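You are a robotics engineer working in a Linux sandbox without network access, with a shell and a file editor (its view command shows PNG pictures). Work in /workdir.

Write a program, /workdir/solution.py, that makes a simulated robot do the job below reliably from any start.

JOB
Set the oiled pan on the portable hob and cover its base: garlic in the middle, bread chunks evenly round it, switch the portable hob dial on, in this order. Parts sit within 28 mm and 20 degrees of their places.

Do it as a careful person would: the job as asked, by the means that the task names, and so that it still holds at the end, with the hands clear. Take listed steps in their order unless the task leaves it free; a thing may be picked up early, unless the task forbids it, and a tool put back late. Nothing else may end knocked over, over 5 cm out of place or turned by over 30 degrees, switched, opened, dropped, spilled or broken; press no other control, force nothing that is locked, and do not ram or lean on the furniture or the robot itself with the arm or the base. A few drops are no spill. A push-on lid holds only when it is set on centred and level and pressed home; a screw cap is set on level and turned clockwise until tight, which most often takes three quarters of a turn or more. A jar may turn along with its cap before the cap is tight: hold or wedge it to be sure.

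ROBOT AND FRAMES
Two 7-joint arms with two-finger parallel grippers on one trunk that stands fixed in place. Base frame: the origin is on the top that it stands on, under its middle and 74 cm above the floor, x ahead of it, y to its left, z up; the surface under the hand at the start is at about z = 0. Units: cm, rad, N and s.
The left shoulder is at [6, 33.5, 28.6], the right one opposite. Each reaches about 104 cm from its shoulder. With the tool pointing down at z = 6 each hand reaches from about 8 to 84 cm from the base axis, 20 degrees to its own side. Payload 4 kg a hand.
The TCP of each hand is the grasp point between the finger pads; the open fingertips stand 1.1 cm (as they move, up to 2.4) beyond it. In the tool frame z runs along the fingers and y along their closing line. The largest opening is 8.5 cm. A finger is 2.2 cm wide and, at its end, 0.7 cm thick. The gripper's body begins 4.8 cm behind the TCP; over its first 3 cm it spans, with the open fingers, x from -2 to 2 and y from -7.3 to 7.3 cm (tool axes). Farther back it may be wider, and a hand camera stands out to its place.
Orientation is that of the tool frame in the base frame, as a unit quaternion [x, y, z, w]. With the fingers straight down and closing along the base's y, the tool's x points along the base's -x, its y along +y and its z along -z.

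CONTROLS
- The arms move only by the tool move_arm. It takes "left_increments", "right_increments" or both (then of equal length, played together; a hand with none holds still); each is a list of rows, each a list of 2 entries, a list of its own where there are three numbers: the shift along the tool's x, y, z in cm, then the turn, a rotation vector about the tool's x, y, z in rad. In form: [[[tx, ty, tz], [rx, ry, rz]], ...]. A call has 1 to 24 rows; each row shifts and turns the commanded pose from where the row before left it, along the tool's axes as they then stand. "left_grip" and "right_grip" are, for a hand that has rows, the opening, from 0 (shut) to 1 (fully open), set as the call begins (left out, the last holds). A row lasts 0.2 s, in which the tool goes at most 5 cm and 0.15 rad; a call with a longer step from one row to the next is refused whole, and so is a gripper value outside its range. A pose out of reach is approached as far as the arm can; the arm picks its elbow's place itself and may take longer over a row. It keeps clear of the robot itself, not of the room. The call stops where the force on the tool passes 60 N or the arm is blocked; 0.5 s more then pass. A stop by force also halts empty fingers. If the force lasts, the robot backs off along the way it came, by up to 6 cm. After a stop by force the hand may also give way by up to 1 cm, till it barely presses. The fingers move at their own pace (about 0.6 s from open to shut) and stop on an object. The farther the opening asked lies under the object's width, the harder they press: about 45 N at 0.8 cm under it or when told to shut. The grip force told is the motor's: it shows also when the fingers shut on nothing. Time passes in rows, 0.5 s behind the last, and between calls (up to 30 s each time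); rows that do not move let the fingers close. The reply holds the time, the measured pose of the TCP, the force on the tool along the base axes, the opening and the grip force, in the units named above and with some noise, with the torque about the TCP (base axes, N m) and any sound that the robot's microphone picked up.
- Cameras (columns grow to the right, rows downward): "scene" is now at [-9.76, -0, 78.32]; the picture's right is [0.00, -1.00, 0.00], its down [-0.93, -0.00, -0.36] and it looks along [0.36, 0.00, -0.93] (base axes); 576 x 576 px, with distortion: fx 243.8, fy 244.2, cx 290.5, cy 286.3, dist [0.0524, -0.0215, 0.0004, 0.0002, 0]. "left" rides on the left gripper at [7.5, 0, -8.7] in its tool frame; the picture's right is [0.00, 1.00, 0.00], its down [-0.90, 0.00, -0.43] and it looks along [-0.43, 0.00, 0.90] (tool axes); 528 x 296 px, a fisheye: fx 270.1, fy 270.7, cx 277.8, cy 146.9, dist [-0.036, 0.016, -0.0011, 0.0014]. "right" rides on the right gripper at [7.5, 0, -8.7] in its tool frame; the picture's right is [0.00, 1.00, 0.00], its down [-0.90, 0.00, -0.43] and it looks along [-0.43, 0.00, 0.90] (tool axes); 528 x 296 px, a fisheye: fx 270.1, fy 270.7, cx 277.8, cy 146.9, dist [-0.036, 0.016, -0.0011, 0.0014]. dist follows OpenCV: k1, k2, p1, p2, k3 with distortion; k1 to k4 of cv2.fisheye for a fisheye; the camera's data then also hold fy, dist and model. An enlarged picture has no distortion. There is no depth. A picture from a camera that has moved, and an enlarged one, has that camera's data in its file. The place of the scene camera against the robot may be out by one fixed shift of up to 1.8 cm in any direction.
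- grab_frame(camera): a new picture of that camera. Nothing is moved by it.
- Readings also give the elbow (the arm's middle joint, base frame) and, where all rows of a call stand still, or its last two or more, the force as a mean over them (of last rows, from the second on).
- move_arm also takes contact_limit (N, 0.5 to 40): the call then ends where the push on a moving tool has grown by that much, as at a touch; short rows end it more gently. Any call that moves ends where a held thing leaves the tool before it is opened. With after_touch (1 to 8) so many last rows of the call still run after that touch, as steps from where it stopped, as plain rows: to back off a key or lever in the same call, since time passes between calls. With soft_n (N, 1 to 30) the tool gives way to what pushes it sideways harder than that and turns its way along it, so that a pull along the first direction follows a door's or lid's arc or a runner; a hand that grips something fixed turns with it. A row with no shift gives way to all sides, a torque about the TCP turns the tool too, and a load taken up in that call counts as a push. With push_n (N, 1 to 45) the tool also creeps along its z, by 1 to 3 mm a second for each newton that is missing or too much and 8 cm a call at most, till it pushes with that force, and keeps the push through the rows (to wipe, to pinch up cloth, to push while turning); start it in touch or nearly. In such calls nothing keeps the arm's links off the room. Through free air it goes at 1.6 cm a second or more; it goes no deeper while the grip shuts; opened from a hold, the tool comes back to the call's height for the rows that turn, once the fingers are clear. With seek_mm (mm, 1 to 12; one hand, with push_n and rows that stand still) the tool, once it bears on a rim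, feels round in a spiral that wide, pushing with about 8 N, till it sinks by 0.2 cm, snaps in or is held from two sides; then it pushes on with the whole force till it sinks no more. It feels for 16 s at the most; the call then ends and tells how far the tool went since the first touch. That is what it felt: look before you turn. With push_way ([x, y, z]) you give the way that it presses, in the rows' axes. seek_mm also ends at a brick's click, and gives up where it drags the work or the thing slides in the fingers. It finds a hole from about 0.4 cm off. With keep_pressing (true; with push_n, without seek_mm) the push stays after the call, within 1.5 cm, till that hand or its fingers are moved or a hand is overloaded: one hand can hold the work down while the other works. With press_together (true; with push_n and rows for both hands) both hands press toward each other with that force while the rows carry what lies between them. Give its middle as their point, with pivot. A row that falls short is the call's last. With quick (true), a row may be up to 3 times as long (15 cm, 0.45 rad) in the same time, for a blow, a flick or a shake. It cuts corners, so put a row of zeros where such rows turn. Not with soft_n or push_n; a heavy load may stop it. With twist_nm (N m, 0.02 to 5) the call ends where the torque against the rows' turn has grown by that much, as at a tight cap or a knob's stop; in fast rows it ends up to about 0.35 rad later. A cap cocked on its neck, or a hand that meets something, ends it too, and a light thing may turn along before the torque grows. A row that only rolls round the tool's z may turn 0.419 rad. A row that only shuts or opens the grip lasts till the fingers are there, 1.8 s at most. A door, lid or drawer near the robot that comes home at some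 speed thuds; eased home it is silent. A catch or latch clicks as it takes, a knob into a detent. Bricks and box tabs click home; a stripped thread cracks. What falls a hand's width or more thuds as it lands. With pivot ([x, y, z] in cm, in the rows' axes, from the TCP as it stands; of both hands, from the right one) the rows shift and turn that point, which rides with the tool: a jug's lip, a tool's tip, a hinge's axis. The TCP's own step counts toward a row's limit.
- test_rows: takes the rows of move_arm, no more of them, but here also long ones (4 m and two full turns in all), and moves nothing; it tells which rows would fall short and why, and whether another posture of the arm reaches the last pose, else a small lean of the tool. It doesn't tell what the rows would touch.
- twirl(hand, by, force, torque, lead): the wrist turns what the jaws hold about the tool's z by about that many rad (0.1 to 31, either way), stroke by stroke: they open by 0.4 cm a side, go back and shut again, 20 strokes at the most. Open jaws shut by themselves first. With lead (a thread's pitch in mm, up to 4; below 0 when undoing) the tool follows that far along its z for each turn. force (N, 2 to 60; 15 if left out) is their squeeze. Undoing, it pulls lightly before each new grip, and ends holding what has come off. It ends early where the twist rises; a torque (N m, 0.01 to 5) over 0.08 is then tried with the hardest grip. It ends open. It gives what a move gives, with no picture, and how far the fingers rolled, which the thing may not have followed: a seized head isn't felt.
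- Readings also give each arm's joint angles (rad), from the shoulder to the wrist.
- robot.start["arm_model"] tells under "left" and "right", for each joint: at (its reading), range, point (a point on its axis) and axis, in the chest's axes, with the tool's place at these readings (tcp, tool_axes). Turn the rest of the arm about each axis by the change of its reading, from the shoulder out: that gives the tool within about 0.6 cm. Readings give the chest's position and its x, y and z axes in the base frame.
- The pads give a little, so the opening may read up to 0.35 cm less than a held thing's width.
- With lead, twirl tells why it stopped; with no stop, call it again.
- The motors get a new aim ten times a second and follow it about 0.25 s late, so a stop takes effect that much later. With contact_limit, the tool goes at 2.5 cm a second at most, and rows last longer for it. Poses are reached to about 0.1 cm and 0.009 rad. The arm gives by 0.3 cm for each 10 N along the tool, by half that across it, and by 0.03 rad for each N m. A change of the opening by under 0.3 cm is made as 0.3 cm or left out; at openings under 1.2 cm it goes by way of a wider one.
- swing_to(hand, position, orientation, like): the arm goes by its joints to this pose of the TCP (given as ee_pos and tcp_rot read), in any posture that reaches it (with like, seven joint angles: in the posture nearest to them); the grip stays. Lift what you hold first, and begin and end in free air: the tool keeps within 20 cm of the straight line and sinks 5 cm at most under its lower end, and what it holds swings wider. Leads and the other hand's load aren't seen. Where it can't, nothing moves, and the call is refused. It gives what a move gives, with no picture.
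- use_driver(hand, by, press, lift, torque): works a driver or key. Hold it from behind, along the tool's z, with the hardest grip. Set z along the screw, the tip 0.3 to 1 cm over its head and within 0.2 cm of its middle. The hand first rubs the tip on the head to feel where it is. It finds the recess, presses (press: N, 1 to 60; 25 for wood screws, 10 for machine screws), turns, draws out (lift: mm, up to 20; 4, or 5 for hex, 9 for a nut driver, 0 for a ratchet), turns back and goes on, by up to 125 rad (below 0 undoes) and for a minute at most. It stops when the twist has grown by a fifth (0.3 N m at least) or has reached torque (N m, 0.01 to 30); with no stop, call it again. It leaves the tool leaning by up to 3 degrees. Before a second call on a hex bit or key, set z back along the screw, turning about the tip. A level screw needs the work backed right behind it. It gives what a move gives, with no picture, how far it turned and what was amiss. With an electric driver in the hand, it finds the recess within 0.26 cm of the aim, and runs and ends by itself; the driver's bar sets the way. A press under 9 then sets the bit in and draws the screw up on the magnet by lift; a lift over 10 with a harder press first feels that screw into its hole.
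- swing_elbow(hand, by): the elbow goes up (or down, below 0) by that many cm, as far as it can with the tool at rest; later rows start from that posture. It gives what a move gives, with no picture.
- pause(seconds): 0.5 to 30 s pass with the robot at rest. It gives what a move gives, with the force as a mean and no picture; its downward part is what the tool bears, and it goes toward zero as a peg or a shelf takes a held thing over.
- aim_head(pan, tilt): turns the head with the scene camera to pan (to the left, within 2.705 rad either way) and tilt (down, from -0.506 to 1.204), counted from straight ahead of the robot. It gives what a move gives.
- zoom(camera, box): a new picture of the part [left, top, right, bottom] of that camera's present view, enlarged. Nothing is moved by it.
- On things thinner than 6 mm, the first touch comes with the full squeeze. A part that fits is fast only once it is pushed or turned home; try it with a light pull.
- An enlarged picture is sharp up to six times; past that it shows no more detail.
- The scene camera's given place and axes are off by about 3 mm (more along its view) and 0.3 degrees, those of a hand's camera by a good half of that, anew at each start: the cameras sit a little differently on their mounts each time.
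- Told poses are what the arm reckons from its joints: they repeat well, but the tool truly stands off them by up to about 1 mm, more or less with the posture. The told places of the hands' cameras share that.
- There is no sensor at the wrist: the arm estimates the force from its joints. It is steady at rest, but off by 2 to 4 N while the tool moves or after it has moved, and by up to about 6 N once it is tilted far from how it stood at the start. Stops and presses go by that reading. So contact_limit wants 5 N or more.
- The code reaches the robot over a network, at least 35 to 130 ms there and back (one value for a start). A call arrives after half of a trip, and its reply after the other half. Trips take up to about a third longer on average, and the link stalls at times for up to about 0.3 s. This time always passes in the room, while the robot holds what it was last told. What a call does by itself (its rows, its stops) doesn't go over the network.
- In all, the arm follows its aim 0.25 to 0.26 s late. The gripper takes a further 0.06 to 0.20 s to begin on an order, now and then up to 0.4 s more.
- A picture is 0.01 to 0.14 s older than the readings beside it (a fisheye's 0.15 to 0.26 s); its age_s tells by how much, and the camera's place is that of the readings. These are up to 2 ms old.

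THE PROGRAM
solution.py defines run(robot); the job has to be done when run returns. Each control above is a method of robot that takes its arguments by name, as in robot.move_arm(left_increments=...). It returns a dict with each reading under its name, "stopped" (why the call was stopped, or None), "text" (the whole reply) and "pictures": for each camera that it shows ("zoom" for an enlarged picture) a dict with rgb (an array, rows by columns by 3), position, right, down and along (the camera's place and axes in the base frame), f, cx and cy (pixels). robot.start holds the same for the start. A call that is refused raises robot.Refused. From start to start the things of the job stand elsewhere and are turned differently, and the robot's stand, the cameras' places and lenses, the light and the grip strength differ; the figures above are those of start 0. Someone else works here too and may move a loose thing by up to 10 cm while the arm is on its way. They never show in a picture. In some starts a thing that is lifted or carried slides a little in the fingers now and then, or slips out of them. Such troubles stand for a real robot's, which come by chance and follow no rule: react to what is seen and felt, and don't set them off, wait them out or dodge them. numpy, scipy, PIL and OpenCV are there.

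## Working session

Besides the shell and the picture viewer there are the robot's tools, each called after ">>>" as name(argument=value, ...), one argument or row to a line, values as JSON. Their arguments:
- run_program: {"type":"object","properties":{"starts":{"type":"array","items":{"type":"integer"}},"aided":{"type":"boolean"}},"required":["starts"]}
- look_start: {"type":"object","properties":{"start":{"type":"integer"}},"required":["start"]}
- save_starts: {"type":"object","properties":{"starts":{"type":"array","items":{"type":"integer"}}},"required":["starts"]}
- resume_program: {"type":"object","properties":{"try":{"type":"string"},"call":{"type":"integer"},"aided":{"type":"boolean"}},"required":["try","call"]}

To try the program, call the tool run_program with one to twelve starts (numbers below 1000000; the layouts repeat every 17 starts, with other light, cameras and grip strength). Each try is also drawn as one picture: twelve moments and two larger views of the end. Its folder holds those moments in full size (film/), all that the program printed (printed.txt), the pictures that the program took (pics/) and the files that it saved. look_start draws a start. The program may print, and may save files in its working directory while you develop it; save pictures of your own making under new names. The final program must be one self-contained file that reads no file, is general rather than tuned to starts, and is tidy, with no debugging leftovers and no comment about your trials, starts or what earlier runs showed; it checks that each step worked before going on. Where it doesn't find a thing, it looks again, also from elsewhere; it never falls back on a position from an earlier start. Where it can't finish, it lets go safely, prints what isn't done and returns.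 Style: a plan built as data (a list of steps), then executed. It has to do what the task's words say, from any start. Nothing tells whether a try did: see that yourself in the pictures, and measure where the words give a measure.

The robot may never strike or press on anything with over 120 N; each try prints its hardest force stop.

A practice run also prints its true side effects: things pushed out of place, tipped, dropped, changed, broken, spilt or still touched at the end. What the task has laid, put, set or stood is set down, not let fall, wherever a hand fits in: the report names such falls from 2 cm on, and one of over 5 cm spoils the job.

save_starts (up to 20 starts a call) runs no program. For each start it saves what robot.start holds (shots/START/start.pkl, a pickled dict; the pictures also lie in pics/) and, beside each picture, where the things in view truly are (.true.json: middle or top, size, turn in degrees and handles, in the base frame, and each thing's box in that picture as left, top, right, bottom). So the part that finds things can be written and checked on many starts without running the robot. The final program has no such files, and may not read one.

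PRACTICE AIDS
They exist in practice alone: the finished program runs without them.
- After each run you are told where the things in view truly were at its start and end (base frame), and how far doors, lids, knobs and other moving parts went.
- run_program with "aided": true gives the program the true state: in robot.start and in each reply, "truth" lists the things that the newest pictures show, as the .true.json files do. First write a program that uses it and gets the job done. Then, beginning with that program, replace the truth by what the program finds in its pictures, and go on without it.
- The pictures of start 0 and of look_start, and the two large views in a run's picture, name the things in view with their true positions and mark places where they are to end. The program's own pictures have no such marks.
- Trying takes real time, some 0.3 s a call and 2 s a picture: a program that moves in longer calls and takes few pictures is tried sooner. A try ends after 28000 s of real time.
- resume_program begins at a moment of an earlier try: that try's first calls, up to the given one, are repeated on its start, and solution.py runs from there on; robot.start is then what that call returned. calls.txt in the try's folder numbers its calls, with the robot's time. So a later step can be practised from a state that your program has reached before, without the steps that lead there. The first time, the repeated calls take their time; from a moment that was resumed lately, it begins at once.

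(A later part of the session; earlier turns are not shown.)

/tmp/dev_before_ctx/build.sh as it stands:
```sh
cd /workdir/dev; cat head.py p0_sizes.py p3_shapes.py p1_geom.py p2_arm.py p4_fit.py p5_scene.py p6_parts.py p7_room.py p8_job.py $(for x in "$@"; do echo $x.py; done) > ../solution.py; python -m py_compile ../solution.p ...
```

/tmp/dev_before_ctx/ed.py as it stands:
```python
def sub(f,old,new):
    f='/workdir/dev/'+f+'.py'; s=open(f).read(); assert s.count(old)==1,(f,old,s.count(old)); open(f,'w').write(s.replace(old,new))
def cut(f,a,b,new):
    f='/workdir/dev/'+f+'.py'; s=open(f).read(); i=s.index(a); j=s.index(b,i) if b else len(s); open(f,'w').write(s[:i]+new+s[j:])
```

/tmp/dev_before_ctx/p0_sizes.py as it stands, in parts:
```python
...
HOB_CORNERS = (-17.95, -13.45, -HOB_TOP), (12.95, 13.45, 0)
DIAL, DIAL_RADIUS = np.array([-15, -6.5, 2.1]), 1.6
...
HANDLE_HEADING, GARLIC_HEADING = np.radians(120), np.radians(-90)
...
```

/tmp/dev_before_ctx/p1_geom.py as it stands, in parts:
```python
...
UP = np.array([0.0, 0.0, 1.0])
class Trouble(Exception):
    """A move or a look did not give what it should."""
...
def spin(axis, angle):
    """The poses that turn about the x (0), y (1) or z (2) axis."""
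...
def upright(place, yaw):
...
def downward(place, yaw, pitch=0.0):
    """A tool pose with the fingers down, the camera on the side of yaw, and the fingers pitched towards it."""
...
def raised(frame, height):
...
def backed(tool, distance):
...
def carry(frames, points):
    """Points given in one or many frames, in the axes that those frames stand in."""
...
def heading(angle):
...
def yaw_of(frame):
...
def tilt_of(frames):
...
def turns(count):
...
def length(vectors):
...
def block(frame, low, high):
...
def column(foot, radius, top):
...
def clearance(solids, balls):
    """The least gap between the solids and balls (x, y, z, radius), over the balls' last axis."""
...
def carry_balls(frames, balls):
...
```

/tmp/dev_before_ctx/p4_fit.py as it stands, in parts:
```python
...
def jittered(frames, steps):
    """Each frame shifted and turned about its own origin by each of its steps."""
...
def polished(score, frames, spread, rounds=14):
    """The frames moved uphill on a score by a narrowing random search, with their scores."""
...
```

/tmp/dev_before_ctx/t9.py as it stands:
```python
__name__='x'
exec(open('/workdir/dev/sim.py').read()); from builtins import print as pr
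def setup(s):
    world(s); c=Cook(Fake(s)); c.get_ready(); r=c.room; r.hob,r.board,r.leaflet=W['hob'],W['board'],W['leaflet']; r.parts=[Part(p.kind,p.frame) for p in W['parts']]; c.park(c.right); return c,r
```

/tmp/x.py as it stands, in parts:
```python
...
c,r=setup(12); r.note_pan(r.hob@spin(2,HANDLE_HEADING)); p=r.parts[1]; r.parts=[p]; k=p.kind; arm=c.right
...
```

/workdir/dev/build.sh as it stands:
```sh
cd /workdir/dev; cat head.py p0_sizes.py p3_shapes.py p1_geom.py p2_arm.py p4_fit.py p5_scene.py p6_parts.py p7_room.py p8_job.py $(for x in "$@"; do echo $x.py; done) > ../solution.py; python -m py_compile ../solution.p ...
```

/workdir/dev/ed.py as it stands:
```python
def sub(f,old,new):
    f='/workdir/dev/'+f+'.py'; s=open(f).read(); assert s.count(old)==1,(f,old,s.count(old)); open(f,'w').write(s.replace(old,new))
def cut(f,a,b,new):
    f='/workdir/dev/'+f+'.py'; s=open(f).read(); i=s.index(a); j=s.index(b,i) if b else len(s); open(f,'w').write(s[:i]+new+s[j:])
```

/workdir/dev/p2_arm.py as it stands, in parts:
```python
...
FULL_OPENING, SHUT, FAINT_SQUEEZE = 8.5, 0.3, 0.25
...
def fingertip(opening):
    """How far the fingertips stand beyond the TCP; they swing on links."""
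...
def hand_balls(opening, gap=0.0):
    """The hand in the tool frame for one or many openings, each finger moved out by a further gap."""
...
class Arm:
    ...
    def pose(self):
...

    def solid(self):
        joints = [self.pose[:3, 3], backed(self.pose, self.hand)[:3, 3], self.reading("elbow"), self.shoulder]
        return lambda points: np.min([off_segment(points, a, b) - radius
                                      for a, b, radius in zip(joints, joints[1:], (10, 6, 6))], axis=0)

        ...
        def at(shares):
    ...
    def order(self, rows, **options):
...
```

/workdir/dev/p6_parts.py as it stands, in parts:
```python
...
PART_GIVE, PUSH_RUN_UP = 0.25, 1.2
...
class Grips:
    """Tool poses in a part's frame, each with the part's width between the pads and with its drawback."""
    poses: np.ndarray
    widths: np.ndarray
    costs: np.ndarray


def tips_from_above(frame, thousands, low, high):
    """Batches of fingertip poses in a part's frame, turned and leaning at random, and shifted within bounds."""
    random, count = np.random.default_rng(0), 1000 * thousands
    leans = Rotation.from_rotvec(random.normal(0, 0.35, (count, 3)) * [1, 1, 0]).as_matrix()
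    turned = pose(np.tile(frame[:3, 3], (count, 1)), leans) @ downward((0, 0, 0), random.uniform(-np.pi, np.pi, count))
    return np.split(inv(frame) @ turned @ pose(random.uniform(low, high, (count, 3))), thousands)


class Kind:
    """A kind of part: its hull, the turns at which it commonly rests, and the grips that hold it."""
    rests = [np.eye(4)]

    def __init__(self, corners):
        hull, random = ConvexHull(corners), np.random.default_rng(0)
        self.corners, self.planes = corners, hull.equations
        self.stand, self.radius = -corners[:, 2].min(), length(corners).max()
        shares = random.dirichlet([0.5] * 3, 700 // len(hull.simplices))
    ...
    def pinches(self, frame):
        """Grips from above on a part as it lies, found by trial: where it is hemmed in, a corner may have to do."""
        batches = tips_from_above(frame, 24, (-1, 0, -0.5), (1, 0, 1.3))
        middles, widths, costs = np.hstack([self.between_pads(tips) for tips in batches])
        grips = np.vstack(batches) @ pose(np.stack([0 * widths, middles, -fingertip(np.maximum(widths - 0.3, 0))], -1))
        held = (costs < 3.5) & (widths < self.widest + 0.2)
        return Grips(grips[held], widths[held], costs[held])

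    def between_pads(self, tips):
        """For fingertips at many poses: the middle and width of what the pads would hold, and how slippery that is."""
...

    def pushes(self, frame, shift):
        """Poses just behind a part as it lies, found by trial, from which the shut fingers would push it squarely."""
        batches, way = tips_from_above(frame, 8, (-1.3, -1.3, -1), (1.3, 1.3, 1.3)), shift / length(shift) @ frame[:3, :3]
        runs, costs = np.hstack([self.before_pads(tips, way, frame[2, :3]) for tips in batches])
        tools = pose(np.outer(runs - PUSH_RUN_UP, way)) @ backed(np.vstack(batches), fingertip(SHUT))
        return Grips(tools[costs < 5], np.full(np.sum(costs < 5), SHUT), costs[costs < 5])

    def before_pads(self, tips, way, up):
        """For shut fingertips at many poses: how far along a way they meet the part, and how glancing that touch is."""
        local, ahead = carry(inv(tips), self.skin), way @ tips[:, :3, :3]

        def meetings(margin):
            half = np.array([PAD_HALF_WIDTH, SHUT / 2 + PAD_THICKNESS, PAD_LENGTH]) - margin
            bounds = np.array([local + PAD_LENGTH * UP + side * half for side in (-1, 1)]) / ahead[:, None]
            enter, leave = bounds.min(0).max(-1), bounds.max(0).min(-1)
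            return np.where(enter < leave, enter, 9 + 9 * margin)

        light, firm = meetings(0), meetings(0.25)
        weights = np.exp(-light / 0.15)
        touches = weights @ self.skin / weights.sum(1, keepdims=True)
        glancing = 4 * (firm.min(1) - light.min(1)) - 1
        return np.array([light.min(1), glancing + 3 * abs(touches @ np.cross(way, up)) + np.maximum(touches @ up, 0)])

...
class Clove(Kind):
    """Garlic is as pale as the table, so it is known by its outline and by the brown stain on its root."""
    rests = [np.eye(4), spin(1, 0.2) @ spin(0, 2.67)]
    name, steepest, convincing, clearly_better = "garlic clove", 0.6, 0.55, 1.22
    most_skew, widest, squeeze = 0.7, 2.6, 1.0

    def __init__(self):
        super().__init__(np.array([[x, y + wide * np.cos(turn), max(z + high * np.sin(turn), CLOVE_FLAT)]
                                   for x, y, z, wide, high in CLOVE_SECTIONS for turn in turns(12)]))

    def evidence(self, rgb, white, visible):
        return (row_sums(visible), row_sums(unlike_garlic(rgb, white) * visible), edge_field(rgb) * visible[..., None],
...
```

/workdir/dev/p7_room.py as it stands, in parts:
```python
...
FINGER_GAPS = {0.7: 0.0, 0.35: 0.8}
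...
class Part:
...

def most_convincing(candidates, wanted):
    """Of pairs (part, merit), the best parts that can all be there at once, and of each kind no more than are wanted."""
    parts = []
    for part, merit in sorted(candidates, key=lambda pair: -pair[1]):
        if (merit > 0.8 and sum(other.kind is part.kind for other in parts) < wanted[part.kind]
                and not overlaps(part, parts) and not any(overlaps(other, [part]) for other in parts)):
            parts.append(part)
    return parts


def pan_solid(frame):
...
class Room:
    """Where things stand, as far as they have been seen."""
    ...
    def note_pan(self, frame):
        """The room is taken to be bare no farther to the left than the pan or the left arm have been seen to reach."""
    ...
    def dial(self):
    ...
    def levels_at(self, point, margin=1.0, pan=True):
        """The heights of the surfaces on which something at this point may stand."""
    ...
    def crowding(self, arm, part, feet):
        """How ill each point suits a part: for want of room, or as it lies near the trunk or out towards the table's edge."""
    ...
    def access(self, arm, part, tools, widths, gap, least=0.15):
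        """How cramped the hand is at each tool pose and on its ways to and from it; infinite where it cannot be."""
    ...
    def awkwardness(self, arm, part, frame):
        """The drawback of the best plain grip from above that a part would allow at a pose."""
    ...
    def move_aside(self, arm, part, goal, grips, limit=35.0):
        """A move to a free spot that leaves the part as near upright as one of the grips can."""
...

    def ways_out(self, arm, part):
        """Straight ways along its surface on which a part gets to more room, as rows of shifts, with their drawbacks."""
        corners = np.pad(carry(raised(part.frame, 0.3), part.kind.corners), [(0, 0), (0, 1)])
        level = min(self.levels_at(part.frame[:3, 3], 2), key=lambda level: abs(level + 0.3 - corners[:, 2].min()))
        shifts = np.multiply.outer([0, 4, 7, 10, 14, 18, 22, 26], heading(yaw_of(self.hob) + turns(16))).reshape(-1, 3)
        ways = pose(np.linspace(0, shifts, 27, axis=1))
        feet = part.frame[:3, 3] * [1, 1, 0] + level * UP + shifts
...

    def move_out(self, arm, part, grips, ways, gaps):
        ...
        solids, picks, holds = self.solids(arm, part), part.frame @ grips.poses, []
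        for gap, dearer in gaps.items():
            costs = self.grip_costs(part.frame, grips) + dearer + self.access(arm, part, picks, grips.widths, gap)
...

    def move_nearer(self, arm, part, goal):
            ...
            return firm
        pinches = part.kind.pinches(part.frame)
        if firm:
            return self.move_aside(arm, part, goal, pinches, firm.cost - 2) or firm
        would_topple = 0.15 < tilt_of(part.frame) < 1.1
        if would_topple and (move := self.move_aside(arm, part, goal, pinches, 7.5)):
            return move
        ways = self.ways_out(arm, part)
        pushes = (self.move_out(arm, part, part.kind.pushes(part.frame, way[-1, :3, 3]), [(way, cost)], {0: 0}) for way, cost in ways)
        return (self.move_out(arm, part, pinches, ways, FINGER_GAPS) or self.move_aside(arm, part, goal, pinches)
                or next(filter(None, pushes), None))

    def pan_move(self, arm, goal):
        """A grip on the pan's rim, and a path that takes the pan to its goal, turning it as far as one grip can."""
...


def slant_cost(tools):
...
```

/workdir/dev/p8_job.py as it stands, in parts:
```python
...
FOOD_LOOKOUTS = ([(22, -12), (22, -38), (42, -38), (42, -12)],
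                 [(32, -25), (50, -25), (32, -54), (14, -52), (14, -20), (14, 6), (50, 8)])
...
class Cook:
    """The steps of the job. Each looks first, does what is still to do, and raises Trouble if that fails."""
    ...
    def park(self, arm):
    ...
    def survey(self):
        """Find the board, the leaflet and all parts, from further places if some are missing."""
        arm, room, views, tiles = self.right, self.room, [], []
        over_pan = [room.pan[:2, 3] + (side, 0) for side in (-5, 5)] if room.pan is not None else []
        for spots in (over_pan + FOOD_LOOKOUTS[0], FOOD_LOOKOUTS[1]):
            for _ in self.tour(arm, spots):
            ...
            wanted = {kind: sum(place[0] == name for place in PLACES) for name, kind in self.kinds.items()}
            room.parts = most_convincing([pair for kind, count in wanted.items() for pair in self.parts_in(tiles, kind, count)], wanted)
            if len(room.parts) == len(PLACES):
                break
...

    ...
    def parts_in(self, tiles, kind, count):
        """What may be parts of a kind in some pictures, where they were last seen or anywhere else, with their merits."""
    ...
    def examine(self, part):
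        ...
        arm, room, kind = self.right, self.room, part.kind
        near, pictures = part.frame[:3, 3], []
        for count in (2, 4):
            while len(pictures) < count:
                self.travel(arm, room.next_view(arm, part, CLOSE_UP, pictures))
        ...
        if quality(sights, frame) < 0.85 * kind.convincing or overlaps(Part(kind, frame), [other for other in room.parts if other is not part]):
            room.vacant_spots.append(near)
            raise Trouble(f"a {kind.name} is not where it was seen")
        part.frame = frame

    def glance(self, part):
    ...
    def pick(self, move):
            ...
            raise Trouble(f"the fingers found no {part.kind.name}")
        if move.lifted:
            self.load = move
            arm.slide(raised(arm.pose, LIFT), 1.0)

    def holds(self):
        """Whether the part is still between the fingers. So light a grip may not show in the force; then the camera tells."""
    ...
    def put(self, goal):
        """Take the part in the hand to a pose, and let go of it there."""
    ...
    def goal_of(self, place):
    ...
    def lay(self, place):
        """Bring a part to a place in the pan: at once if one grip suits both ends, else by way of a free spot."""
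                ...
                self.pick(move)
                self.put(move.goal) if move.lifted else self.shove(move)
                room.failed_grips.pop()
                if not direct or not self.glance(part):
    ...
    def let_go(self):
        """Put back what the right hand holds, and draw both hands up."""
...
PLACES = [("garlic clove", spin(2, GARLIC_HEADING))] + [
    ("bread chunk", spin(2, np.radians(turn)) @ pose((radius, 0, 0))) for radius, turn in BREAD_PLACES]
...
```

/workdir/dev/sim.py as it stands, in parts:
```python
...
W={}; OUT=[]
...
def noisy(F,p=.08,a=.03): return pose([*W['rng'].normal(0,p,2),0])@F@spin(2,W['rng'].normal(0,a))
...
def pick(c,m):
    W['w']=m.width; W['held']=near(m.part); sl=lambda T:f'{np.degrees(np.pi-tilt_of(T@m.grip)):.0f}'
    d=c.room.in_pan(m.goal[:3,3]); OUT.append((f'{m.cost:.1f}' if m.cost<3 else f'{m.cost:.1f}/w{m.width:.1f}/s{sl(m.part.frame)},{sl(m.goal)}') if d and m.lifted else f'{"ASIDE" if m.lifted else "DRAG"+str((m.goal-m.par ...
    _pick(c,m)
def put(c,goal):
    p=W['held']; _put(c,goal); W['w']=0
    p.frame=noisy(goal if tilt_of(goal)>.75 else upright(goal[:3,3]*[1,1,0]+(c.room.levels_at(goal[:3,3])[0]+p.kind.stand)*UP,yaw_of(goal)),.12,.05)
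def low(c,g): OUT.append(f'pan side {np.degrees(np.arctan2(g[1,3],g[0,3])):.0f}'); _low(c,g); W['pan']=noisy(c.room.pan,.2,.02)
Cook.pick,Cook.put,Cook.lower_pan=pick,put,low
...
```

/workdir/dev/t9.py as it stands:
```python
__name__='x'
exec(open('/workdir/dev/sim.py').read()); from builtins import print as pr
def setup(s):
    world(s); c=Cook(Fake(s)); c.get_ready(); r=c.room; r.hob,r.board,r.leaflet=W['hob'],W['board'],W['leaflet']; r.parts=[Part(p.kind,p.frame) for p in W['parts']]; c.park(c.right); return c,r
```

```bash
cd /workdir && cat > /tmp/e.py <<'E'
exec(open('/workdir/dev/ed.py').read())
sub('p6_parts','"garlic clove", 0.6, 0.55, 1.22','"garlic clove", 0.6, 0.8, 1.22')
sub('p7_room','def most_convincing(candidates, wanted):','def most_convincing(candidates, wanted, least):')
sub('p7_room','if (merit > 0.8 and','if (merit > least and')
sub('p8_job','for spots in (over_pan + FOOD_LOOKOUTS[0], FOOD_LOOKOUTS[1]):','for spots, least in ((over_pan + FOOD_LOOKOUTS[0], 1.1), (FOOD_LOOKOUTS[1], 0.8)):')
sub('p8_job','''            room.parts = most_convincing([pair for kind, count in wanted.items() for pair in self.parts_in(tiles, kind, count)], wanted)
''','''            candidates = [pair for kind, count in wanted.items() for pair in self.parts_in(tiles, kind, count)]
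            room.parts = most_convincing(candidates, wanted, least)
''')
sub('p8_job','from further places if some are missing','from further places if some are missing or in doubt')
sub('p8_job','''        near, pictures = part.frame[:3, 3], []
''','''        near, pictures = part.frame[:3, 3], []
        room.vacant_spots.append(near)
''')
sub('p8_job','''            room.vacant_spots.append(near)
            raise Trouble(f"a {kind.name} is not where it was seen")
''','''            raise Trouble(f"a {kind.name} is not where it was seen")
        room.vacant_spots.pop()
''')
sub('p8_job','''                self.put(move.goal) if move.lifted else self.shove(move)
''','''                if move.lifted:
                    self.put(move.goal)
                else:
                    self.shove(move)
''')
sub('sim','''    p.frame=noisy(goal if tilt_of(goal)>.75 else upright(goal[:3,3]*[1,1,0]+(c.room.levels_at(goal[:3,3])[0]+p.kind.stand)*UP,yaw_of(goal)),.12,.05)
''','''    land(c,p,goal)
def settle(r,p,F,rng):
    S=[lambda q:q[...,2],block(r.hob,*HOB_CORNERS),column(r.dial,DIAL_RADIUS,r.dial[2]),block(r.board,(-12,-12,-1.6),(12,12,0)),pan_solid(W['pan'])]+[o.kind.solid(o.frame) for o in W['parts'] if o is not p and length((o.frame-F)[:2,3])<7]
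    pts=np.pad(p.kind.skin[::3] if len(p.kind.corners)>50 else p.kind.skin[:400],[(0,0),(0,1)]); com=p.kind.corners.mean(0)*0+p.com if hasattr(p,'com') else np.zeros(3)
    for k in range(260):
        sc=.15 if k<180 else .04
        C=np.concatenate([F[None],jittered(F[None],rng.normal(size=(1,24,6))*sc*np.array([.7,.7,1,.5,.5,.2]))[0]])
        F=C[np.argmin(C[:,2,3]+4*np.maximum(-clearance(S,carry_balls(C,pts)),0)+.25*length((C-F)[:,:2,3]))]
    return F
def land(c,p,goal):
    if tilt_of(goal)>.5: p.frame=settle(c.room,p,goal,W['rng'])
    if tilt_of(goal)<=.5 or tilt_of(p.frame)<.3: p.frame=noisy(upright(goal[:3,3]*[1,1,0]+(c.room.levels_at(goal[:3,3])[0]+p.kind.stand)*UP,yaw_of(goal)),.12,.05)
_sh=Cook.shove
def shove(c,m):
    p=W['held']; _sh(c,m); W['w']=0; land(c,p,m.goal)
Cook.shove=shove
''')
sub('sim','''"ASIDE" if m.lifted else "DRAG"+''','''"ASIDE" if m.lifted else ("DRAG" if m.width>SHUT else "PUSH")+''')
open('/workdir/dev/cover.py','w').write('''__name__='x'
exec(open('/workdir/dev/t9.py').read())
def case(n):
    rng=np.random.default_rng(n); s=int(rng.integers(17)); c,r=setup(s); OUT.clear()
    r.note_pan(W['pan']); W['pan']=r.hob@spin(2,HANDLE_HEADING); r.note_pan(W['pan']); c.park(c.left); c.white={c.left:0,c.right:0}
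    G=[p for p in W['parts'] if p.kind.name[0]=='g']; B=[p for p in W['parts'] if p.kind.name[0]=='b']; rng.shuffle(B); order=G+B
    k=0 if n%3==0 else int(rng.integers(1,9))
    for p,pl in zip(order[:k],PLACES): p.frame=c.goal_of(pl)
    p=order[k]; a=p.frame[:3,3]; at=a+rng.random()**1.3*(c.goal_of(PLACES[k])[:3,3]-a)+rng.normal(0,7,3)
    if len(sys.argv)>3: at=r.hob[:3,3]+[rng.uniform(-14,8),-14.7,0]
    F=pose([*at[:2],16],Rotation.random(random_state=n).as_matrix())
    p.frame=settle(r,p,F,rng); 
    if tilt_of(p.frame)<.3: land(c,p,p.frame)
    r.parts=[Part(q.kind,q.frame) for q in W['parts']]; c.surveyed=True
    head=f"{n} s{s} k{k} hob{r.hob[:2,3].round().tolist()} {p.kind.name[0]} {p.frame[:3,3].round(1).tolist()} t{np.degrees(tilt_of(p.frame)):.0f}"
    ch=Room.choose; Room.choose=lambda r,arm,parts,goal,cr:min(parts,key=lambda q:length((q.frame-p.frame)[:3,3])); t=time.time(); ok='FAIL'
    for _ in range(2):
        try: c.lay(PLACES[k]); ok='ok'; break
        except Trouble as e: OUT.append('!'+str(e)[:50]); c.let_go()
    Room.choose=ch
    pr(ok,head,f'{time.time()-t:.0f}s |',' | '.join(OUT)[:330],flush=True)
for n in range(int(sys.argv[1]),int(sys.argv[2])): case(n)
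''')
E
python /tmp/e.py && sh dev/build.sh log; export OMP_NUM_THREADS=1; (timeout 560 python dev/cover.py 0 30 > /tmp/a.txt 2>&1 & timeout 560 python dev/cover.py 30 60 > /tmp/b.txt 2>&1; wait); cat /tmp/a.txt /tmp/b.txt | cut -c1-260
```

```text
1741 ../solution.py
ok 0 s14 k0 hob[39.0, 4.0] g [44.0, 5.5, 6.6] t55 11s | ASIDE([44  5] t55>32 c6.9 w2.1 s11,15) | 1.5
ok 1 s8 k7 hob[39.0, 14.0] b [42.7, 7.6, 6.8] t174 19s | ASIDE([43  7] t174>88 c14.7 w3.7 s42,48) | ASIDE([ 38 -16] t88>16 c3.6 w3.8 s58,17) | 2.3
ok 2 s14 k8 hob[39.0, 4.0] b [35.7, -3.5, 7.3] t110 29s | !the fingers cannot get at a bread chunk | ASIDE([36 -4] t110>80 c16.0 w4.5 s33,58) | ASIDE([ 41 -25] t117>24 c6.2 w4.4 s30,64) | 2.9
ok 3 s13 k0 hob[34.0, 9.0] g [6.1, -4.4, 1.1] t74 24s | DRAG[ 7. -3.]([ 6 -5] t74>74 c5.3 w2.0 s18,18) | ASIDE([13 -7] t74>56 c8.1 w1.8 s9,19) | 1.5
ok 4 s12 k4 hob[39.0, 14.0] b [28.1, -17.7, 3.3] t116 8s | ASIDE([ 28 -18] t116>32 c6.6 w4.3 s24,61) | 1.6
ok 5 s11 k8 hob[39.0, 9.0] b [40.1, -18.3, 3.1] t0 2s | 2.3
ok 6 s7 k0 hob[39.0, 9.0] g [47.4, 8.3, 7.3] t68 29s | DRAG[-6.  3.]([47  8] t68>68 c2.4 w2.2 s10,11) | ASIDE([41 11] t73>24 c5.6 w2.0 s23,27) | 3.0/w2.3/s15,15
ok 7 s16 k1 hob[39.0, 9.0] b [44.3, 10.2, 6.9] t174 12s | ASIDE([44 10] t174>88 c12.7 w4.2 s40,47) | ASIDE([ 35 -21] t117>16 c5.8 w3.8 s42,59) | 1.6
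ok 8 s12 k7 hob[39.0, 14.0] b [36.5, -12.4, 3.2] t121 7s | ASIDE([ 36 -12] t121>56 c9.6 w3.8 s51,34) | 2.3
ok 9 s7 k0 hob[39.0, 9.0] g [43.2, 8.5, 6.6] t49 11s | ASIDE([43  9] t49>32 c5.6 w2.1 s9,13) | 3.0/w2.3/s15,15
ok 10 s13 k5 hob[34.0, 9.0] b [44.1, -27.1, 1.6] t121 7s | ASIDE([ 44 -27] t121>48 c9.1 w4.3 s42,55) | 2.3
ok 11 s2 k4 hob[39.0, 9.0] b [27.2, -9.1, 1.7] t90 6s | ASIDE([27 -9] t90>32 c7.4 w4.3 s25,45) | 1.6
ok 12 s10 k0 hob[39.0, -1.0] g [25.1, -44.0, 0.8] t0 15s | DRAG[ 2. -4.]([ 25 -44] t0>0 c4.4 w2.2 s25,25) | 3.0/w2.3/s15,15
ok 13 s15 k8 hob[39.0, 9.0] b [32.9, -14.2, 3.2] t120 6s | ASIDE([ 33 -14] t120>24 c6.2 w4.3 s38,67) | 2.3
ok 14 s2 k3 hob[39.0, 9.0] b [38.9, 3.3, 7.2] t125 7s | ASIDE([39  3] t125>40 c8.2 w3.8 s21,64) | 1.6
ok 15 s15 k0 hob[39.0, 9.0] g [30.0, -12.2, 2.4] t0 1s | 1.8
ok 16 s9 k5 hob[39.0, 9.0] b [32.5, -29.9, 2.9] t174 12s | ASIDE([ 33 -30] t174>72 c11.3 w4.2 s40,63) | ASIDE([ 41 -25] t87>16 c3.7 w4.2 s36,36) | 2.3
ok 17 s12 k1 hob[39.0, 14.0] b [31.9, -22.4, 3.3] t111 8s | ASIDE([ 32 -22] t111>40 c8.0 w4.5 s15,65) | 1.6
ok 18 s15 k0 hob[39.0, 9.0] g [31.5, -11.6, 2.4] t152 34s | ASIDE([ 31 -12] t152>112 c17.0 w2.2 s29,27) | ASIDE([ 27 -19] t152>80 c14.1 w2.2 s42,50) | ASIDE([ 28 -20] t152>72 c13.6 w2.6 s42,46) | 3.0/w2.3/s15,15
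ok 19 s10 k3 hob[39.0, -1.0] b [38.6, -13.3, 6.7] t0 2s | 1.9
ok 20 s15 k3 hob[39.0, 9.0] b [28.5, -32.5, 3.2] t66 6s | ASIDE([ 28 -33] t66>24 c3.8 w4.3 s35,17) | 1.6
ok 21 s5 k0 hob[39.0, 14.0] g [34.3, 7.1, 6.6] t0 15s | DRAG[4. 2.]([34  7] t0>0 c5.2 w2.7 s10,10) | 1.5
ok 22 s13 k1 hob[34.0, 9.0] b [48.8, 17.1, 1.6] t126 13s | ASIDE([49 17] t126>64 c10.6 w3.8 s16,52) | ASIDE([ 35 -20] t100>32 c6.1 w4.1 s34,37) | 1.6
ok 23 s0 k1 hob[34.0, 4.0] b [40.5, 3.3, 7.2] t0 2s | 3.1/w4.0/s15,15
ok 24 s6 k0 hob[39.0, -1.0] g [21.5, -16.5, 0.8] t152 39s | DRAG[-1. -4.]([ 22 -16] t152>152 c3.9 w2.8 s12,13) | ASIDE([ 20 -20] t152>96 c15.6 w2.6 s28,31) | ASIDE([ 41 -36] t109>48 c8.6 w1.7 s22,39) | 1.5
ok 25 s8 k1 hob[39.0, 14.0] b [30.1, -17.1, 3.2] t126 13s | ASIDE([ 30 -17] t126>64 c9.7 w3.8 s7,69) | ASIDE([ 41 -23] t117>32 c5.5 w3.7 s43,41) | 1.6
ok 26 s14 k7 hob[39.0, 4.0] b [40.3, -15.3, 3.3] t90 6s | ASIDE([ 40 -15] t90>32 c6.6 w4.3 s43,20) | 2.3
ok 27 s0 k0 hob[34.0, 4.0] g [33.4, -0.4, 6.4] t153 33s | ASIDE([33  0] t153>88 c14.1 w2.5 s37,39) | ASIDE([ 30 -23] t152>88 c14.9 w2.2 s38,42) | ASIDE([ 31 -23] t109>56 c9.8 w1.8 s24,44) | 3.0/w2.3/s15,15
ok 28 s11 k2 hob[39.0, 9.0] b [35.5, -25.8, 2.9] t174 13s | ASIDE([ 36 -26] t174>72 c11.8 w4.2 s39,63) | ASIDE([ 41 -27] t117>32 c6.1 w2.9 s36,50) | 1.6
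ok 29 s15 k2 hob[39.0, 9.0] b [44.6, -31.9, 3.5] t88 3s | 3.8/w3.7/s46,45
ok 30 s1 k0 hob[39.0, 9.0] g [33.4, 13.2, 6.4] t152 37s | DRAG[ 3. -3.]([33 13] t152>152 c3.3 w2.7 s7,7) | ASIDE([36 10] t152>80 c14.5 w2.4 s36,45) | ASIDE([ 39 -27] t73>32 c5.2 w2.0 s16,25) | 1.5
ok 31 s9 k3 hob[39.0, 9.0] b [33.1, -23.4, 3.1] t0 2s | 2.7
ok 32 s14 k6 hob[39.0, 4.0] b [45.5, 9.1, 9.0] t108 6s | ASIDE([45  9] t108>32 c7.9 w4.0 s20,58) | 2.3
ok 33 s14 k0 hob[39.0, 4.0] g [45.0, -14.9, 2.5] t127 24s | ASIDE([ 45 -15] t127>80 c12.5 w1.9 s29,31) | ASIDE([ 42 -30] t55>32 c6.4 w2.1 s12,15) | 1.5
ok 34 s1 k1 hob[39.0, 9.0] b [41.7, -2.2, 6.7] t0 2s | 4.0/w4.2/s15,15
ok 35 s1 k1 hob[39.0, 9.0] b [11.7, -34.9, 1.7] t110 35s | PUSH[4. 9.]([ 12 -35] t110>110 c5.2 w0.3 s46,46) | ASIDE([ 16 -26] t110>24 c6.1 w3.7 s45,42) | 1.6
ok 36 s6 k0 hob[39.0, -1.0] g [36.6, -14.2, 6.0] t166 11s | ASIDE([ 37 -14] t166>80 c13.5 w2.2 s57,46) | 1.5
ok 37 s2 k7 hob[39.0, 9.0] b [24.3, 8.2, 6.8] t125 8s | ASIDE([24  8] t125>48 c8.8 w3.8 s15,68) | 2.3
ok 38 s4 k1 hob[39.0, 9.0] b [29.3, 4.1, 6.5] t174 12s | ASIDE([29  4] t174>88 c13.6 w3.8 s49,45) | ASIDE([ 40 -18] t124>32 c6.5 w3.7 s49,43) | 1.6
FAIL 39 s16 k0 hob[39.0, 9.0] g [44.2, 2.8, 6.4] t179 89s | !the fingers cannot get at a garlic clove | !the fingers cannot get at a garlic clove
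ok 40 s9 k8 hob[39.0, 9.0] b [52.2, -28.1, 1.5] t0 15s | DRAG[-10. -10.]([ 52 -28] t0>0 c2.6 w4.4 s16,16) | 2.3
ok 41 s11 k8 hob[39.0, 9.0] b [35.2, -16.5, 3.1] t0 2s | 2.3
ok 42 s1 k0 hob[39.0, 9.0] g [32.4, -12.7, 2.4] t0 10s | ASIDE([ 32 -13] t0>0 c3.9 w2.5 s0,0) | 1.5
ok 43 s8 k8 hob[39.0, 14.0] b [38.3, -1.9, 2.2] t131 20s | DRAG[-22.   0.]([38 -2] t131>131 c2.1 w4.2 s9,8) | ASIDE([16 -2] t174>80 c13.8 w4.2 s27,67) | ASIDE([ 38 -17] t117>16 c5.5 w4.3 s42,59) | 2.3
ok 44 s11 k8 hob[39.0, 9.0] b [14.4, -25.6, 1.7] t117 7s | ASIDE([ 14 -26] t117>48 c8.6 w3.8 s37,49) | 2.3
ok 45 s15 k0 hob[39.0, 9.0] g [33.0, -14.9, 2.4] t0 17s | DRAG[ 0. -4.]([ 33 -15] t0>0 c2.8 w2.4 s2,2) | 1.5
ok 46 s8 k8 hob[39.0, 14.0] b [19.8, -2.8, 1.7] t117 8s | ASIDE([20 -3] t117>40 c7.2 w2.9 s25,52) | 2.3
ok 47 s1 k3 hob[39.0, 9.0] b [29.5, -17.6, 2.9] t174 12s | ASIDE([ 30 -18] t174>88 c12.3 w4.2 s40,47) | ASIDE([ 38 -21] t120>24 c5.2 w4.5 s33,66) | 1.6
ok 48 s2 k0 hob[39.0, 9.0] g [44.6, -1.7, 6.0] t152 63s | PUSH[ 4. -0.]([45 -2] t152>152 c4.9 w0.3 s12,13) | ASIDE([49 -2] t152>104 c17.1 w2.3 s41,37) | ASIDE([ 43 -22] t174>96 c13.3 w2.2 s38,46) | ASIDE([ 42 -22] t133>64 c11.9 w1.7 s26,46) | ASIDE([ 42 -23] t
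ok 49 s0 k8 hob[34.0, 4.0] b [25.8, -49.6, 1.8] t92 7s | ASIDE([ 26 -50] t92>40 c7.7 w4.3 s15,50) | 2.3
ok 50 s13 k3 hob[34.0, 9.0] b [46.0, -22.8, 1.7] t111 16s | DRAG[ -5. -13.]([ 46 -23] t111>111 c1.9 w3.3 s12,13) | ASIDE([ 41 -36] t117>32 c6.6 w2.9 s33,53) | 1.6
ok 51 s6 k0 hob[39.0, -1.0] g [26.4, -9.5, 6.2] t55 14s | ASIDE([26 -9] t55>16 c6.5 w2.4 s18,22) | 1.5
ok 52 s16 k2 hob[39.0, 9.0] b [25.5, -15.3, 3.4] t95 5s | ASIDE([ 26 -15] t95>24 c5.8 w4.3 s46,40) | 1.6
ok 53 s12 k3 hob[39.0, 14.0] b [47.0, 4.7, 7.0] t82 5s | ASIDE([47  5] t82>24 c5.5 w4.3 s18,40) | 1.6
ok 54 s5 k0 hob[39.0, 14.0] g [22.0, -7.1, 1.1] t59 12s | ASIDE([22 -7] t59>16 c3.5 w2.0 s23,20) | 1.5
ok 55 s16 k3 hob[39.0, 9.0] b [27.9, 0.1, 6.8] t126 8s | ASIDE([28  0] t126>40 c7.8 w3.8 s29,59) | 1.6
ok 56 s6 k3 hob[39.0, -1.0] b [48.5, -20.6, 3.1] t0 2s | 1.6
ok 57 s1 k0 hob[39.0, 9.0] g [35.0, -15.3, 2.4] t0 16s | DRAG[ 3. -3.]([ 35 -15] t0>0 c4.2 w2.8 s12,12) | 1.5
ok 58 s8 k8 hob[39.0, 14.0] b [40.4, -24.0, 3.3] t117 6s | ASIDE([ 40 -24] t117>24 c6.1 w4.5 s33,62) | 2.3
ok 59 s13 k3 hob[34.0, 9.0] b [23.6, -40.6, 1.7] t111 9s | ASIDE([ 24 -41] t111>32 c7.1 w3.8 s52,33) | 1.6
```

```bash
cd /workdir && export OMP_NUM_THREADS=1; cat > dev/c39.py <<'E'
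__name__='x'
src_=open('/workdir/dev/cover.py').read().split('for n in range(int')[0]; exec(src_)
mn=Room.move_nearer
def dbg(r,arm,part,goal):
    m=mn(r,arm,part,goal)
    if not m:
        ways=r.ways_out(arm,part); pr(fr(part.frame),'ways',[(w[-1,:2,3].round().tolist(),round(c,1)) for w,c in ways][:8],'pinches',len(part.kind.pinches(part.frame).poses))
        for w,c in ways[:8]:
            g=part.kind.pushes(part.frame,w[-1,:3,3]); a=r.access(arm,part,part.frame@g.poses,g.widths,0); pr(len(g.poses),np.isfinite(a).sum(),end='; ')
        sys.exit()
    return m
Room.move_nearer=dbg; case(int(sys.argv[1]))
E
(python dev/c39.py 39 > /tmp/c.txt 2>&1; python dev/c39.py 2 >> /tmp/c.txt 2>&1; timeout 400 python dev/cover.py 100 109 c > /tmp/a.txt 2>&1 ) & timeout 560 python dev/cover.py 109 124 c > /tmp/b.txt 2>&1; wait; cat /tmp/c.txt; echo; cat /tmp/a.txt /tmp/b.txt | cut -c1-220
```

```text
[44.13, 2.87, 6.41] y19 t179 ways [([-6.0, 3.0], np.float64(4.0)), ([-3.0, 6.0], np.float64(4.1)), ([-5.0, 5.0], np.float64(4.1)), ([-3.0, 3.0], np.float64(4.2)), ([-4.0, 2.0], np.float64(4.3)), ([-7.0, 7.0], np.float64(4.4)), ([0.0, 4.0], np.float64(4.5)), ([0.0, 7.0], np.float64(4.6))] pinches 10941
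7103 0; 7006 0; 7079 0; 7079 0; 7103 0; 7079 0; 7115 0; 7115 0; [35.71, -3.61, 7.29] y-175 t110 ways [] pinches 8039

ok 100 s13 k8 hob[34.0, 9.0] b [41.1, -7.0, 2.9] t173 23s | DRAG[-4. -9.]([41 -7] t173>173 c2.3 w4.5 s8,8) | ASIDE([ 37 -16] t174>104 c14.8 w4.0 s34,46) | ASIDE([ 35 -18] t127>40 c6.1 w3.8 s39,50) | 2.3
ok 101 s5 k8 hob[39.0, 14.0] b [43.5, -1.6, 2.3] t115 11s | ASIDE([43 -2] t115>48 c9.0 w3.2 s7,62) | 2.3
FAIL 102 s7 k0 hob[39.0, 9.0] g [46.3, -5.9, 0.9] t143 31s | !the fingers cannot get at a garlic clove | !the fingers cannot get at a garlic clove
ok 103 s9 k6 hob[39.0, 9.0] b [34.0, -7.4, 2.6] t147 8s | ASIDE([34 -7] t147>40 c8.6 w4.2 s45,63) | 2.3
ok 104 s11 k4 hob[39.0, 9.0] b [42.6, -6.8, 2.3] t21 7s | ASIDE([43 -7] t21>16 c3.7 w3.8 s20,17) | 1.6
FAIL 105 s4 k0 hob[39.0, 9.0] g [41.3, -5.8, 1.0] t62 38s | !the fingers cannot get at a garlic clove | !the fingers cannot get at a garlic clove
ok 106 s9 k8 hob[39.0, 9.0] b [25.6, -6.7, 2.6] t161 18s | ASIDE([26 -7] t161>104 c18.3 w4.5 s15,61) | ASIDE([ 41 -26] t95>24 c5.4 w4.3 s59,28) | 2.3
ok 107 s1 k4 hob[39.0, 9.0] b [29.6, -7.0, 2.7] t137 21s | DRAG[-14.  -0.]([30 -7] t137>137 c2.2 w4.4 s17,17) | ASIDE([16 -7] t174>72 c12.9 w4.3 s41,61) | ASIDE([ 40 -27] t118>16 c5.7 w4.5 s39,63) | 1.6
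FAIL 108 s0 k0 hob[34.0, 4.0] g [34.4, -11.0, 1.1] t74 31s | !the fingers cannot get at a garlic clove | !the fingers cannot get at a garlic clove
ok 109 s9 k5 hob[39.0, 9.0] b [30.9, -6.8, 2.1] t68 7s | ASIDE([31 -7] t68>32 c6.3 w4.1 s19,20) | 2.3
ok 110 s10 k2 hob[39.0, -1.0] b [35.5, -17.0, 1.6] t121 13s | ASIDE([ 35 -17] t121>32 c8.7 w4.1 s34,60) | 1.6
ok 111 s8 k0 hob[39.0, 14.0] g [41.2, -1.4, 0.9] t121 26s | ASIDE([41 -1] t121>64 c11.3 w1.8 s24,34) | ASIDE([ 41 -23] t64>24 c4.8 w2.0 s17,24) | 1.5
ok 112 s3 k4 hob[39.0, 14.0] b [39.8, -2.5, 2.6] t163 11s | ASIDE([40 -3] t163>72 c11.0 w3.7 s44,48) | ASIDE([ 36 -14] t126>32 c5.9 w3.7 s51,43) | 1.6
ok 113 s4 k7 hob[39.0, 9.0] b [40.2, -7.1, 3.2] t124 8s | ASIDE([40 -7] t124>40 c8.0 w2.8 s33,52) | 2.3
ok 114 s2 k0 hob[39.0, 9.0] g [27.0, -6.5, 0.8] t0 20s | PUSH[-10.   0.]([27 -6] t0>0 c2.3 w0.3 s13,13) | 4.3/w2.3/s15,15
ok 115 s10 k1 hob[39.0, -1.0] b [34.3, -16.8, 1.7] t90 10s | ASIDE([ 34 -17] t90>32 c7.3 w2.9 s23,53) | 1.6
ok 116 s4 k5 hob[39.0, 9.0] b [35.7, -7.1, 5.0] t134 6s | ASIDE([36 -7] t134>16 c6.6 w3.8 s65,62) | 2.3
FAIL 117 s2 k0 hob[39.0, 9.0] g [37.2, -6.7, 0.8] t165 53s | !the fingers cannot get at a garlic clove | !the fingers cannot get at a garlic clove
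ok 118 s6 k5 hob[39.0, -1.0] b [43.3, -16.8, 2.9] t126 13s | ASIDE([ 43 -17] t126>64 c10.5 w4.3 s14,52) | ASIDE([ 41 -36] t118>16 c5.1 w3.7 s43,59) | 2.3
ok 119 s7 k2 hob[39.0, 9.0] b [27.5, -7.1, 2.4] t107 15s | ASIDE([27 -7] t107>56 c11.1 w3.2 s1,50) | 5.4/w3.7/s32,15
FAIL 120 s5 k0 hob[39.0, 14.0] g [39.8, -1.7, 0.8] t152 32s | !the fingers cannot get at a garlic clove | !the fingers cannot get at a garlic clove
ok 121 s4 k8 hob[39.0, 9.0] b [43.0, -6.8, 3.1] t95 5s | ASIDE([43 -7] t95>16 c3.9 w3.8 s48,31) | 2.3
ok 122 s14 k2 hob[39.0, 4.0] b [45.5, -12.0, 3.6] t79 7s | ASIDE([ 45 -12] t79>32 c6.9 w3.9 s16,45) | 1.6
FAIL 123 s0 k0 hob[34.0, 4.0] g [31.6, -11.5, 1.0] t61 36s | !the fingers cannot get at a garlic clove | !the fingers cannot get at a garlic clove
```

```bash
cd /workdir && export OMP_NUM_THREADS=1; for n in 102 105 108; do python dev/c39.py $n x c; echo; done > /tmp/a.txt 2>&1 & cd /workdir; for n in 117 120 123; do python dev/c39.py $n x c; echo; done > /tmp/b.txt 2>&1; wait; cat /tmp/a.txt /tmp/b.txt | sed 's/np.float64//g'
```

```text
[46.3, -5.85, 0.87] y7 t143 ways [] pinches 10353

[41.21, -5.78, 1.04] y-174 t62 ways [] pinches 10345

[34.39, -10.98, 1.14] y29 t74 ways [] pinches 10749

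[37.24, -6.78, 0.83] y3 t165 ways [([-22.0, 0.0], (17.6)), ([-18.0, 0.0], (18.6)), ([-26.0, 0.0], (20.1)), ([-4.0, -2.0], (24.9))] pinches 10815
7202 0; 7202 0; 7202 0; 7086 0; 
[39.69, -1.78, 0.84] y-142 t152 ways [] pinches 10356

[31.59, -11.53, 1.04] y-28 t61 ways [] pinches 10279
```

```bash
cd /workdir && cat > /tmp/e.py <<'E'
exec(open('/workdir/dev/ed.py').read())
sub('p6_parts','''    costs: np.ndarray
''','''    costs: np.ndarray

    def where(self, chosen):
        return Grips(self.poses[chosen], self.widths[chosen], self.costs[chosen])
''')
sub('p6_parts','''        batches = tips_from_above(frame, 24, (-1, 0, -0.5), (1, 0, 1.3))
        middles, widths, costs = np.hstack([self.between_pads(tips) for tips in batches])
        grips = np.vstack(batches) @ pose(np.stack([0 * widths, middles, -fingertip(np.maximum(widths - 0.3, 0))], -1))
        held = (costs < 3.5) & (widths < self.widest + 0.2)
        return Grips(grips[held], widths[held], costs[held])
''','''        tips = inv(frame) @ tips_from_above(frame[:3, 3], 24000, (-1, 0, -0.5), (1, 0, 1.3))
        middles, widths, costs = np.hstack([self.between_pads(batch) for batch in np.split(tips, 24)])
        grips = tips @ pose(np.stack([0 * widths, middles, -fingertip(np.maximum(widths - 0.3, 0))], -1))
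        return Grips(grips, widths, costs).where(costs < 3.5)
''')
cut('p6_parts','def tips_from_above','class Kind:','''def tips_from_above(point, count, low, high):
    """Poses of the fingertips, turned and leaning at random, and shifted from a point within bounds."""
    random = np.random.default_rng(0)
    leans = Rotation.from_rotvec(random.normal(0, 0.35, (count, 3)) * [1, 1, 0]).as_matrix()
    turned = pose(np.tile(point, (count, 1)), leans) @ downward((0, 0, 0), random.uniform(-np.pi, np.pi, count))
    return turned @ pose(random.uniform(low, high, (count, 3)))


''')
cut('p6_parts','    def pushes(self','        def meetings','''    def pushes(self, frame, tips, way):
        """Shut fingertips at many poses, moved along a way to just behind a part; a glancing touch is their drawback."""
        skin = carry(frame, self.skin)
        local, ahead = carry(inv(tips), skin), way @ tips[:, :3, :3]

''')
cut('p6_parts','''        touches = weights @ self.skin / weights.sum(1''','''    def solid(self''','''        touches = weights @ skin / weights.sum(1, keepdims=True) - frame[:3, 3]
        costs = 4 * (firm.min(1) - light.min(1)) - 1 + 3 * abs(touches @ np.cross(way, UP)) + np.maximum(touches[:, 2], 0)
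        tools = pose(np.outer(light.min(1) - PUSH_RUN_UP, way)) @ backed(tips, fingertip(SHUT))
        return Grips(inv(frame) @ tools, np.full(len(tools), SHUT), costs)

''')
cut('p7_room','    def ways_out','''        for gap, dearer in gaps.items()''','''    def ways_out(self, arm, part, share):
        """Straight ways along its surface on which that share of a part gets to more room, with their drawbacks."""
        core = np.pad(carry(raised(part.frame, 0.3), share * part.kind.corners), [(0, 0), (0, 1)])
        lowest = carry(part.frame, part.kind.corners)[:, 2].min()
        level = min(self.levels_at(part.frame[:3, 3], 2), key=lambda level: abs(level - lowest))
        foot, solids, found = part.frame[:3, 3] * [1, 1, 0] + level * UP, self.solids(arm, part), []
        here = 0.3 * self.crowding(arm, part, foot[None])[0] + self.awkwardness(arm, part, part.frame)
        for yaw in [*(yaw_of(self.hob) + turns(16)), *(yaw_of(self.board) + turns(4) if self.board is not None else [])]:
            shifts = np.outer(np.arange(29), heading(yaw))
            gaps = np.minimum.accumulate(clearance(solids, carry_balls(pose(shifts), core)))
            costs = 0.3 * self.crowding(arm, part, foot + shifts) + 0.1 * length(shifts)
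            ends = [end for end in np.argsort(costs) if end > 3 and gaps[end] > min(gaps[0], 0) - 0.05
                    and self.levels_at(foot + shifts[end], 2) == [level]]
            found += [(pose(shifts[:end + 1]), costs[end] + self.awkwardness(arm, part, pose(shifts[end]) @ part.frame))
                      for end in ends[:1]]
        return sorted(((way, cost) for way, cost in found if cost < here - 1), key=lambda pair: pair[1])

    def drag(self, arm, part, grips):
        return self.move_out(arm, part, grips, self.ways_out(arm, part, 1.0), FINGER_GAPS)

    def push(self, arm, part):
        """A move that pushes a part into the open with the fingers shut. It can turn on the way, so only its core must pass."""
        solids, seeds = self.solids(arm, part), tips_from_above(part.frame[:3, 3], 3000, (-1.3, -1.3, -1), (1.3, 1.3, 1.3))
        for way, cost in self.ways_out(arm, part, 0.5):
            def merits(tips):
                pushes = part.kind.pushes(part.frame, tips, way[1, :3, 3])
                tools = pose(np.linspace(0, way[-1, :3, 3], 4))[:, None] @ part.frame @ pushes.poses
                gaps = clearance(solids, carry_balls(tools, hand_balls(SHUT))).min(0)
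                return -pushes.costs - slant_cost(tools[0]) - 20 * np.maximum(0.45 - gaps, 0)

            tips, _ = polished(merits, seeds[np.argsort(-merits(seeds))[:8]], [0.2, 0.2, 0.2, 0.1, 0.1, 0.15])
            pushes = part.kind.pushes(part.frame, tips, way[1, :3, 3])
            if move := self.move_out(arm, part, pushes.where(pushes.costs < 6), [(way, cost)], {0: 0}):
                return move
        return None

    def move_out(self, arm, part, grips, ways, gaps):
        """A move that takes a hemmed-in part along one of the ways."""
        solids, picks, holds = self.solids(arm, part), part.frame @ grips.poses, []
''')
cut('p7_room','''        pinches = part.kind.pinches(part.frame)''','''    def pan_move''','''        pinches = part.kind.pinches(part.frame)
        across = pinches.where(pinches.widths < part.kind.widest + 0.2)
        if firm:
            return self.move_aside(arm, part, goal, across, firm.cost - 2) or firm
        would_topple = 0.15 < tilt_of(part.frame) < 1.1
        return (would_topple and self.move_aside(arm, part, goal, across, 7.5) or self.drag(arm, part, across)
                or self.move_aside(arm, part, goal, across) or self.push(arm, part) or self.drag(arm, part, pinches))

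''')
sub('cover','for n in range(int(sys.argv[1]),int(sys.argv[2])): case(n)','for n in (range(int(sys.argv[1]),int(sys.argv[2])) if sys.argv[1]!="l" else eval(sys.argv[2])): case(n)')
E
python /tmp/e.py && sh dev/build.sh log; export OMP_NUM_THREADS=1; (python dev/cover.py l 39,2,48,35 > /tmp/a.txt 2>&1;  python dev/cover.py l 107,114 c >> /tmp/a.txt 2>&1 ) & timeout 560 python dev/cover.py l 102,105,108,117,120,123 c > /tmp/b.txt 2>&1; wait; cat /tmp/a.txt /tmp/b.txt | cut -c1-220
```

```text
1758 ../solution.py
ok 39 s16 k0 hob[39.0, 9.0] g [44.2, 2.8, 6.4] t179 72s | DRAG[-4.  3.]([44  3] t179>179 c3.2 w3.2 s13,13) | ASIDE([41  6] t179>104 c15.6 w2.3 s30,46) | ASIDE([ 35 -21] t120>56 c10.9 w1.7 s33,48) | 1.5
ok 2 s14 k8 hob[39.0, 4.0] b [35.7, -3.5, 7.3] t110 32s | !the fingers cannot get at a bread chunk | ASIDE([36 -4] t110>80 c16.0 w4.5 s33,58) | ASIDE([ 41 -25] t117>24 c6.2 w4.4 s30,64) | 2.9
ok 48 s2 k0 hob[39.0, 9.0] g [44.6, -1.7, 6.0] t152 52s | PUSH[-13.  -1.]([45 -2] t152>152 c1.6 w0.3 s20,20) | ASIDE([32 -2] t152>104 c15.5 w2.5 s28,31) | ASIDE([ 43 -23] t152>88 c14.3 w2.7 s37,32) | ASIDE([ 43 -22] t74>
ok 35 s1 k1 hob[39.0, 9.0] b [11.7, -34.9, 1.7] t110 40s | PUSH[8. 8.]([ 12 -35] t110>110 c6.7 w0.3 s39,39) | ASIDE([ 20 -27] t110>24 c6.1 w3.7 s45,42) | 1.6
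ok 107 s1 k4 hob[39.0, 9.0] b [29.6, -7.0, 2.7] t137 19s | DRAG[-12.  -0.]([30 -7] t137>137 c2.2 w4.4 s17,17) | ASIDE([18 -7] t174>80 c13.8 w4.0 s28,67) | ASIDE([ 40 -27] t117>24 c5.1 w4.5 s33,63) | 1.6
ok 114 s2 k0 hob[39.0, 9.0] g [27.0, -6.5, 0.8] t0 48s | PUSH[-7. -3.]([27 -6] t0>0 c3.5 w0.3 s5,5) | ASIDE([20 -9] t0>0 c4.4 w2.8 s11,11) | 1.5
ok 102 s7 k0 hob[39.0, 9.0] g [46.3, -5.9, 0.9] t143 64s | PUSH[ 4. -2.]([46 -6] t143>143 c6.8 w0.3 s0,0) | DRAG[ 0. -5.]([50 -7] t164>164 c5.9 w2.8 s23,23) | ASIDE([ 50 -12] t164>104 c17.0 w2.3 s35,43) | ASIDE([ 31 -18]
FAIL 105 s4 k0 hob[39.0, 9.0] g [41.3, -5.8, 1.0] t62 45s | !the fingers cannot get at a garlic clove | !the fingers cannot get at a garlic clove
FAIL 108 s0 k0 hob[34.0, 4.0] g [34.4, -11.0, 1.1] t74 38s | !the fingers cannot get at a garlic clove | !the fingers cannot get at a garlic clove
FAIL 117 s2 k0 hob[39.0, 9.0] g [37.2, -6.7, 0.8] t165 78s | !the fingers cannot get at a garlic clove | !the fingers cannot get at a garlic clove
ok 120 s5 k0 hob[39.0, 14.0] g [39.8, -1.7, 0.8] t152 65s | PUSH[-22.  -0.]([40 -2] t152>152 c3.1 w0.3 s24,24) | ASIDE([18 -2] t152>96 c15.0 w2.2 s33,39) | ASIDE([ 35 -15] t152>96 c15.3 w2.2 s44,32) | ASIDE([ 34 -15] t15
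FAIL 123 s0 k0 hob[34.0, 4.0] g [31.6, -11.5, 1.0] t61 45s | !the fingers cannot get at a garlic clove | !the fingers cannot get at a garlic clove
```

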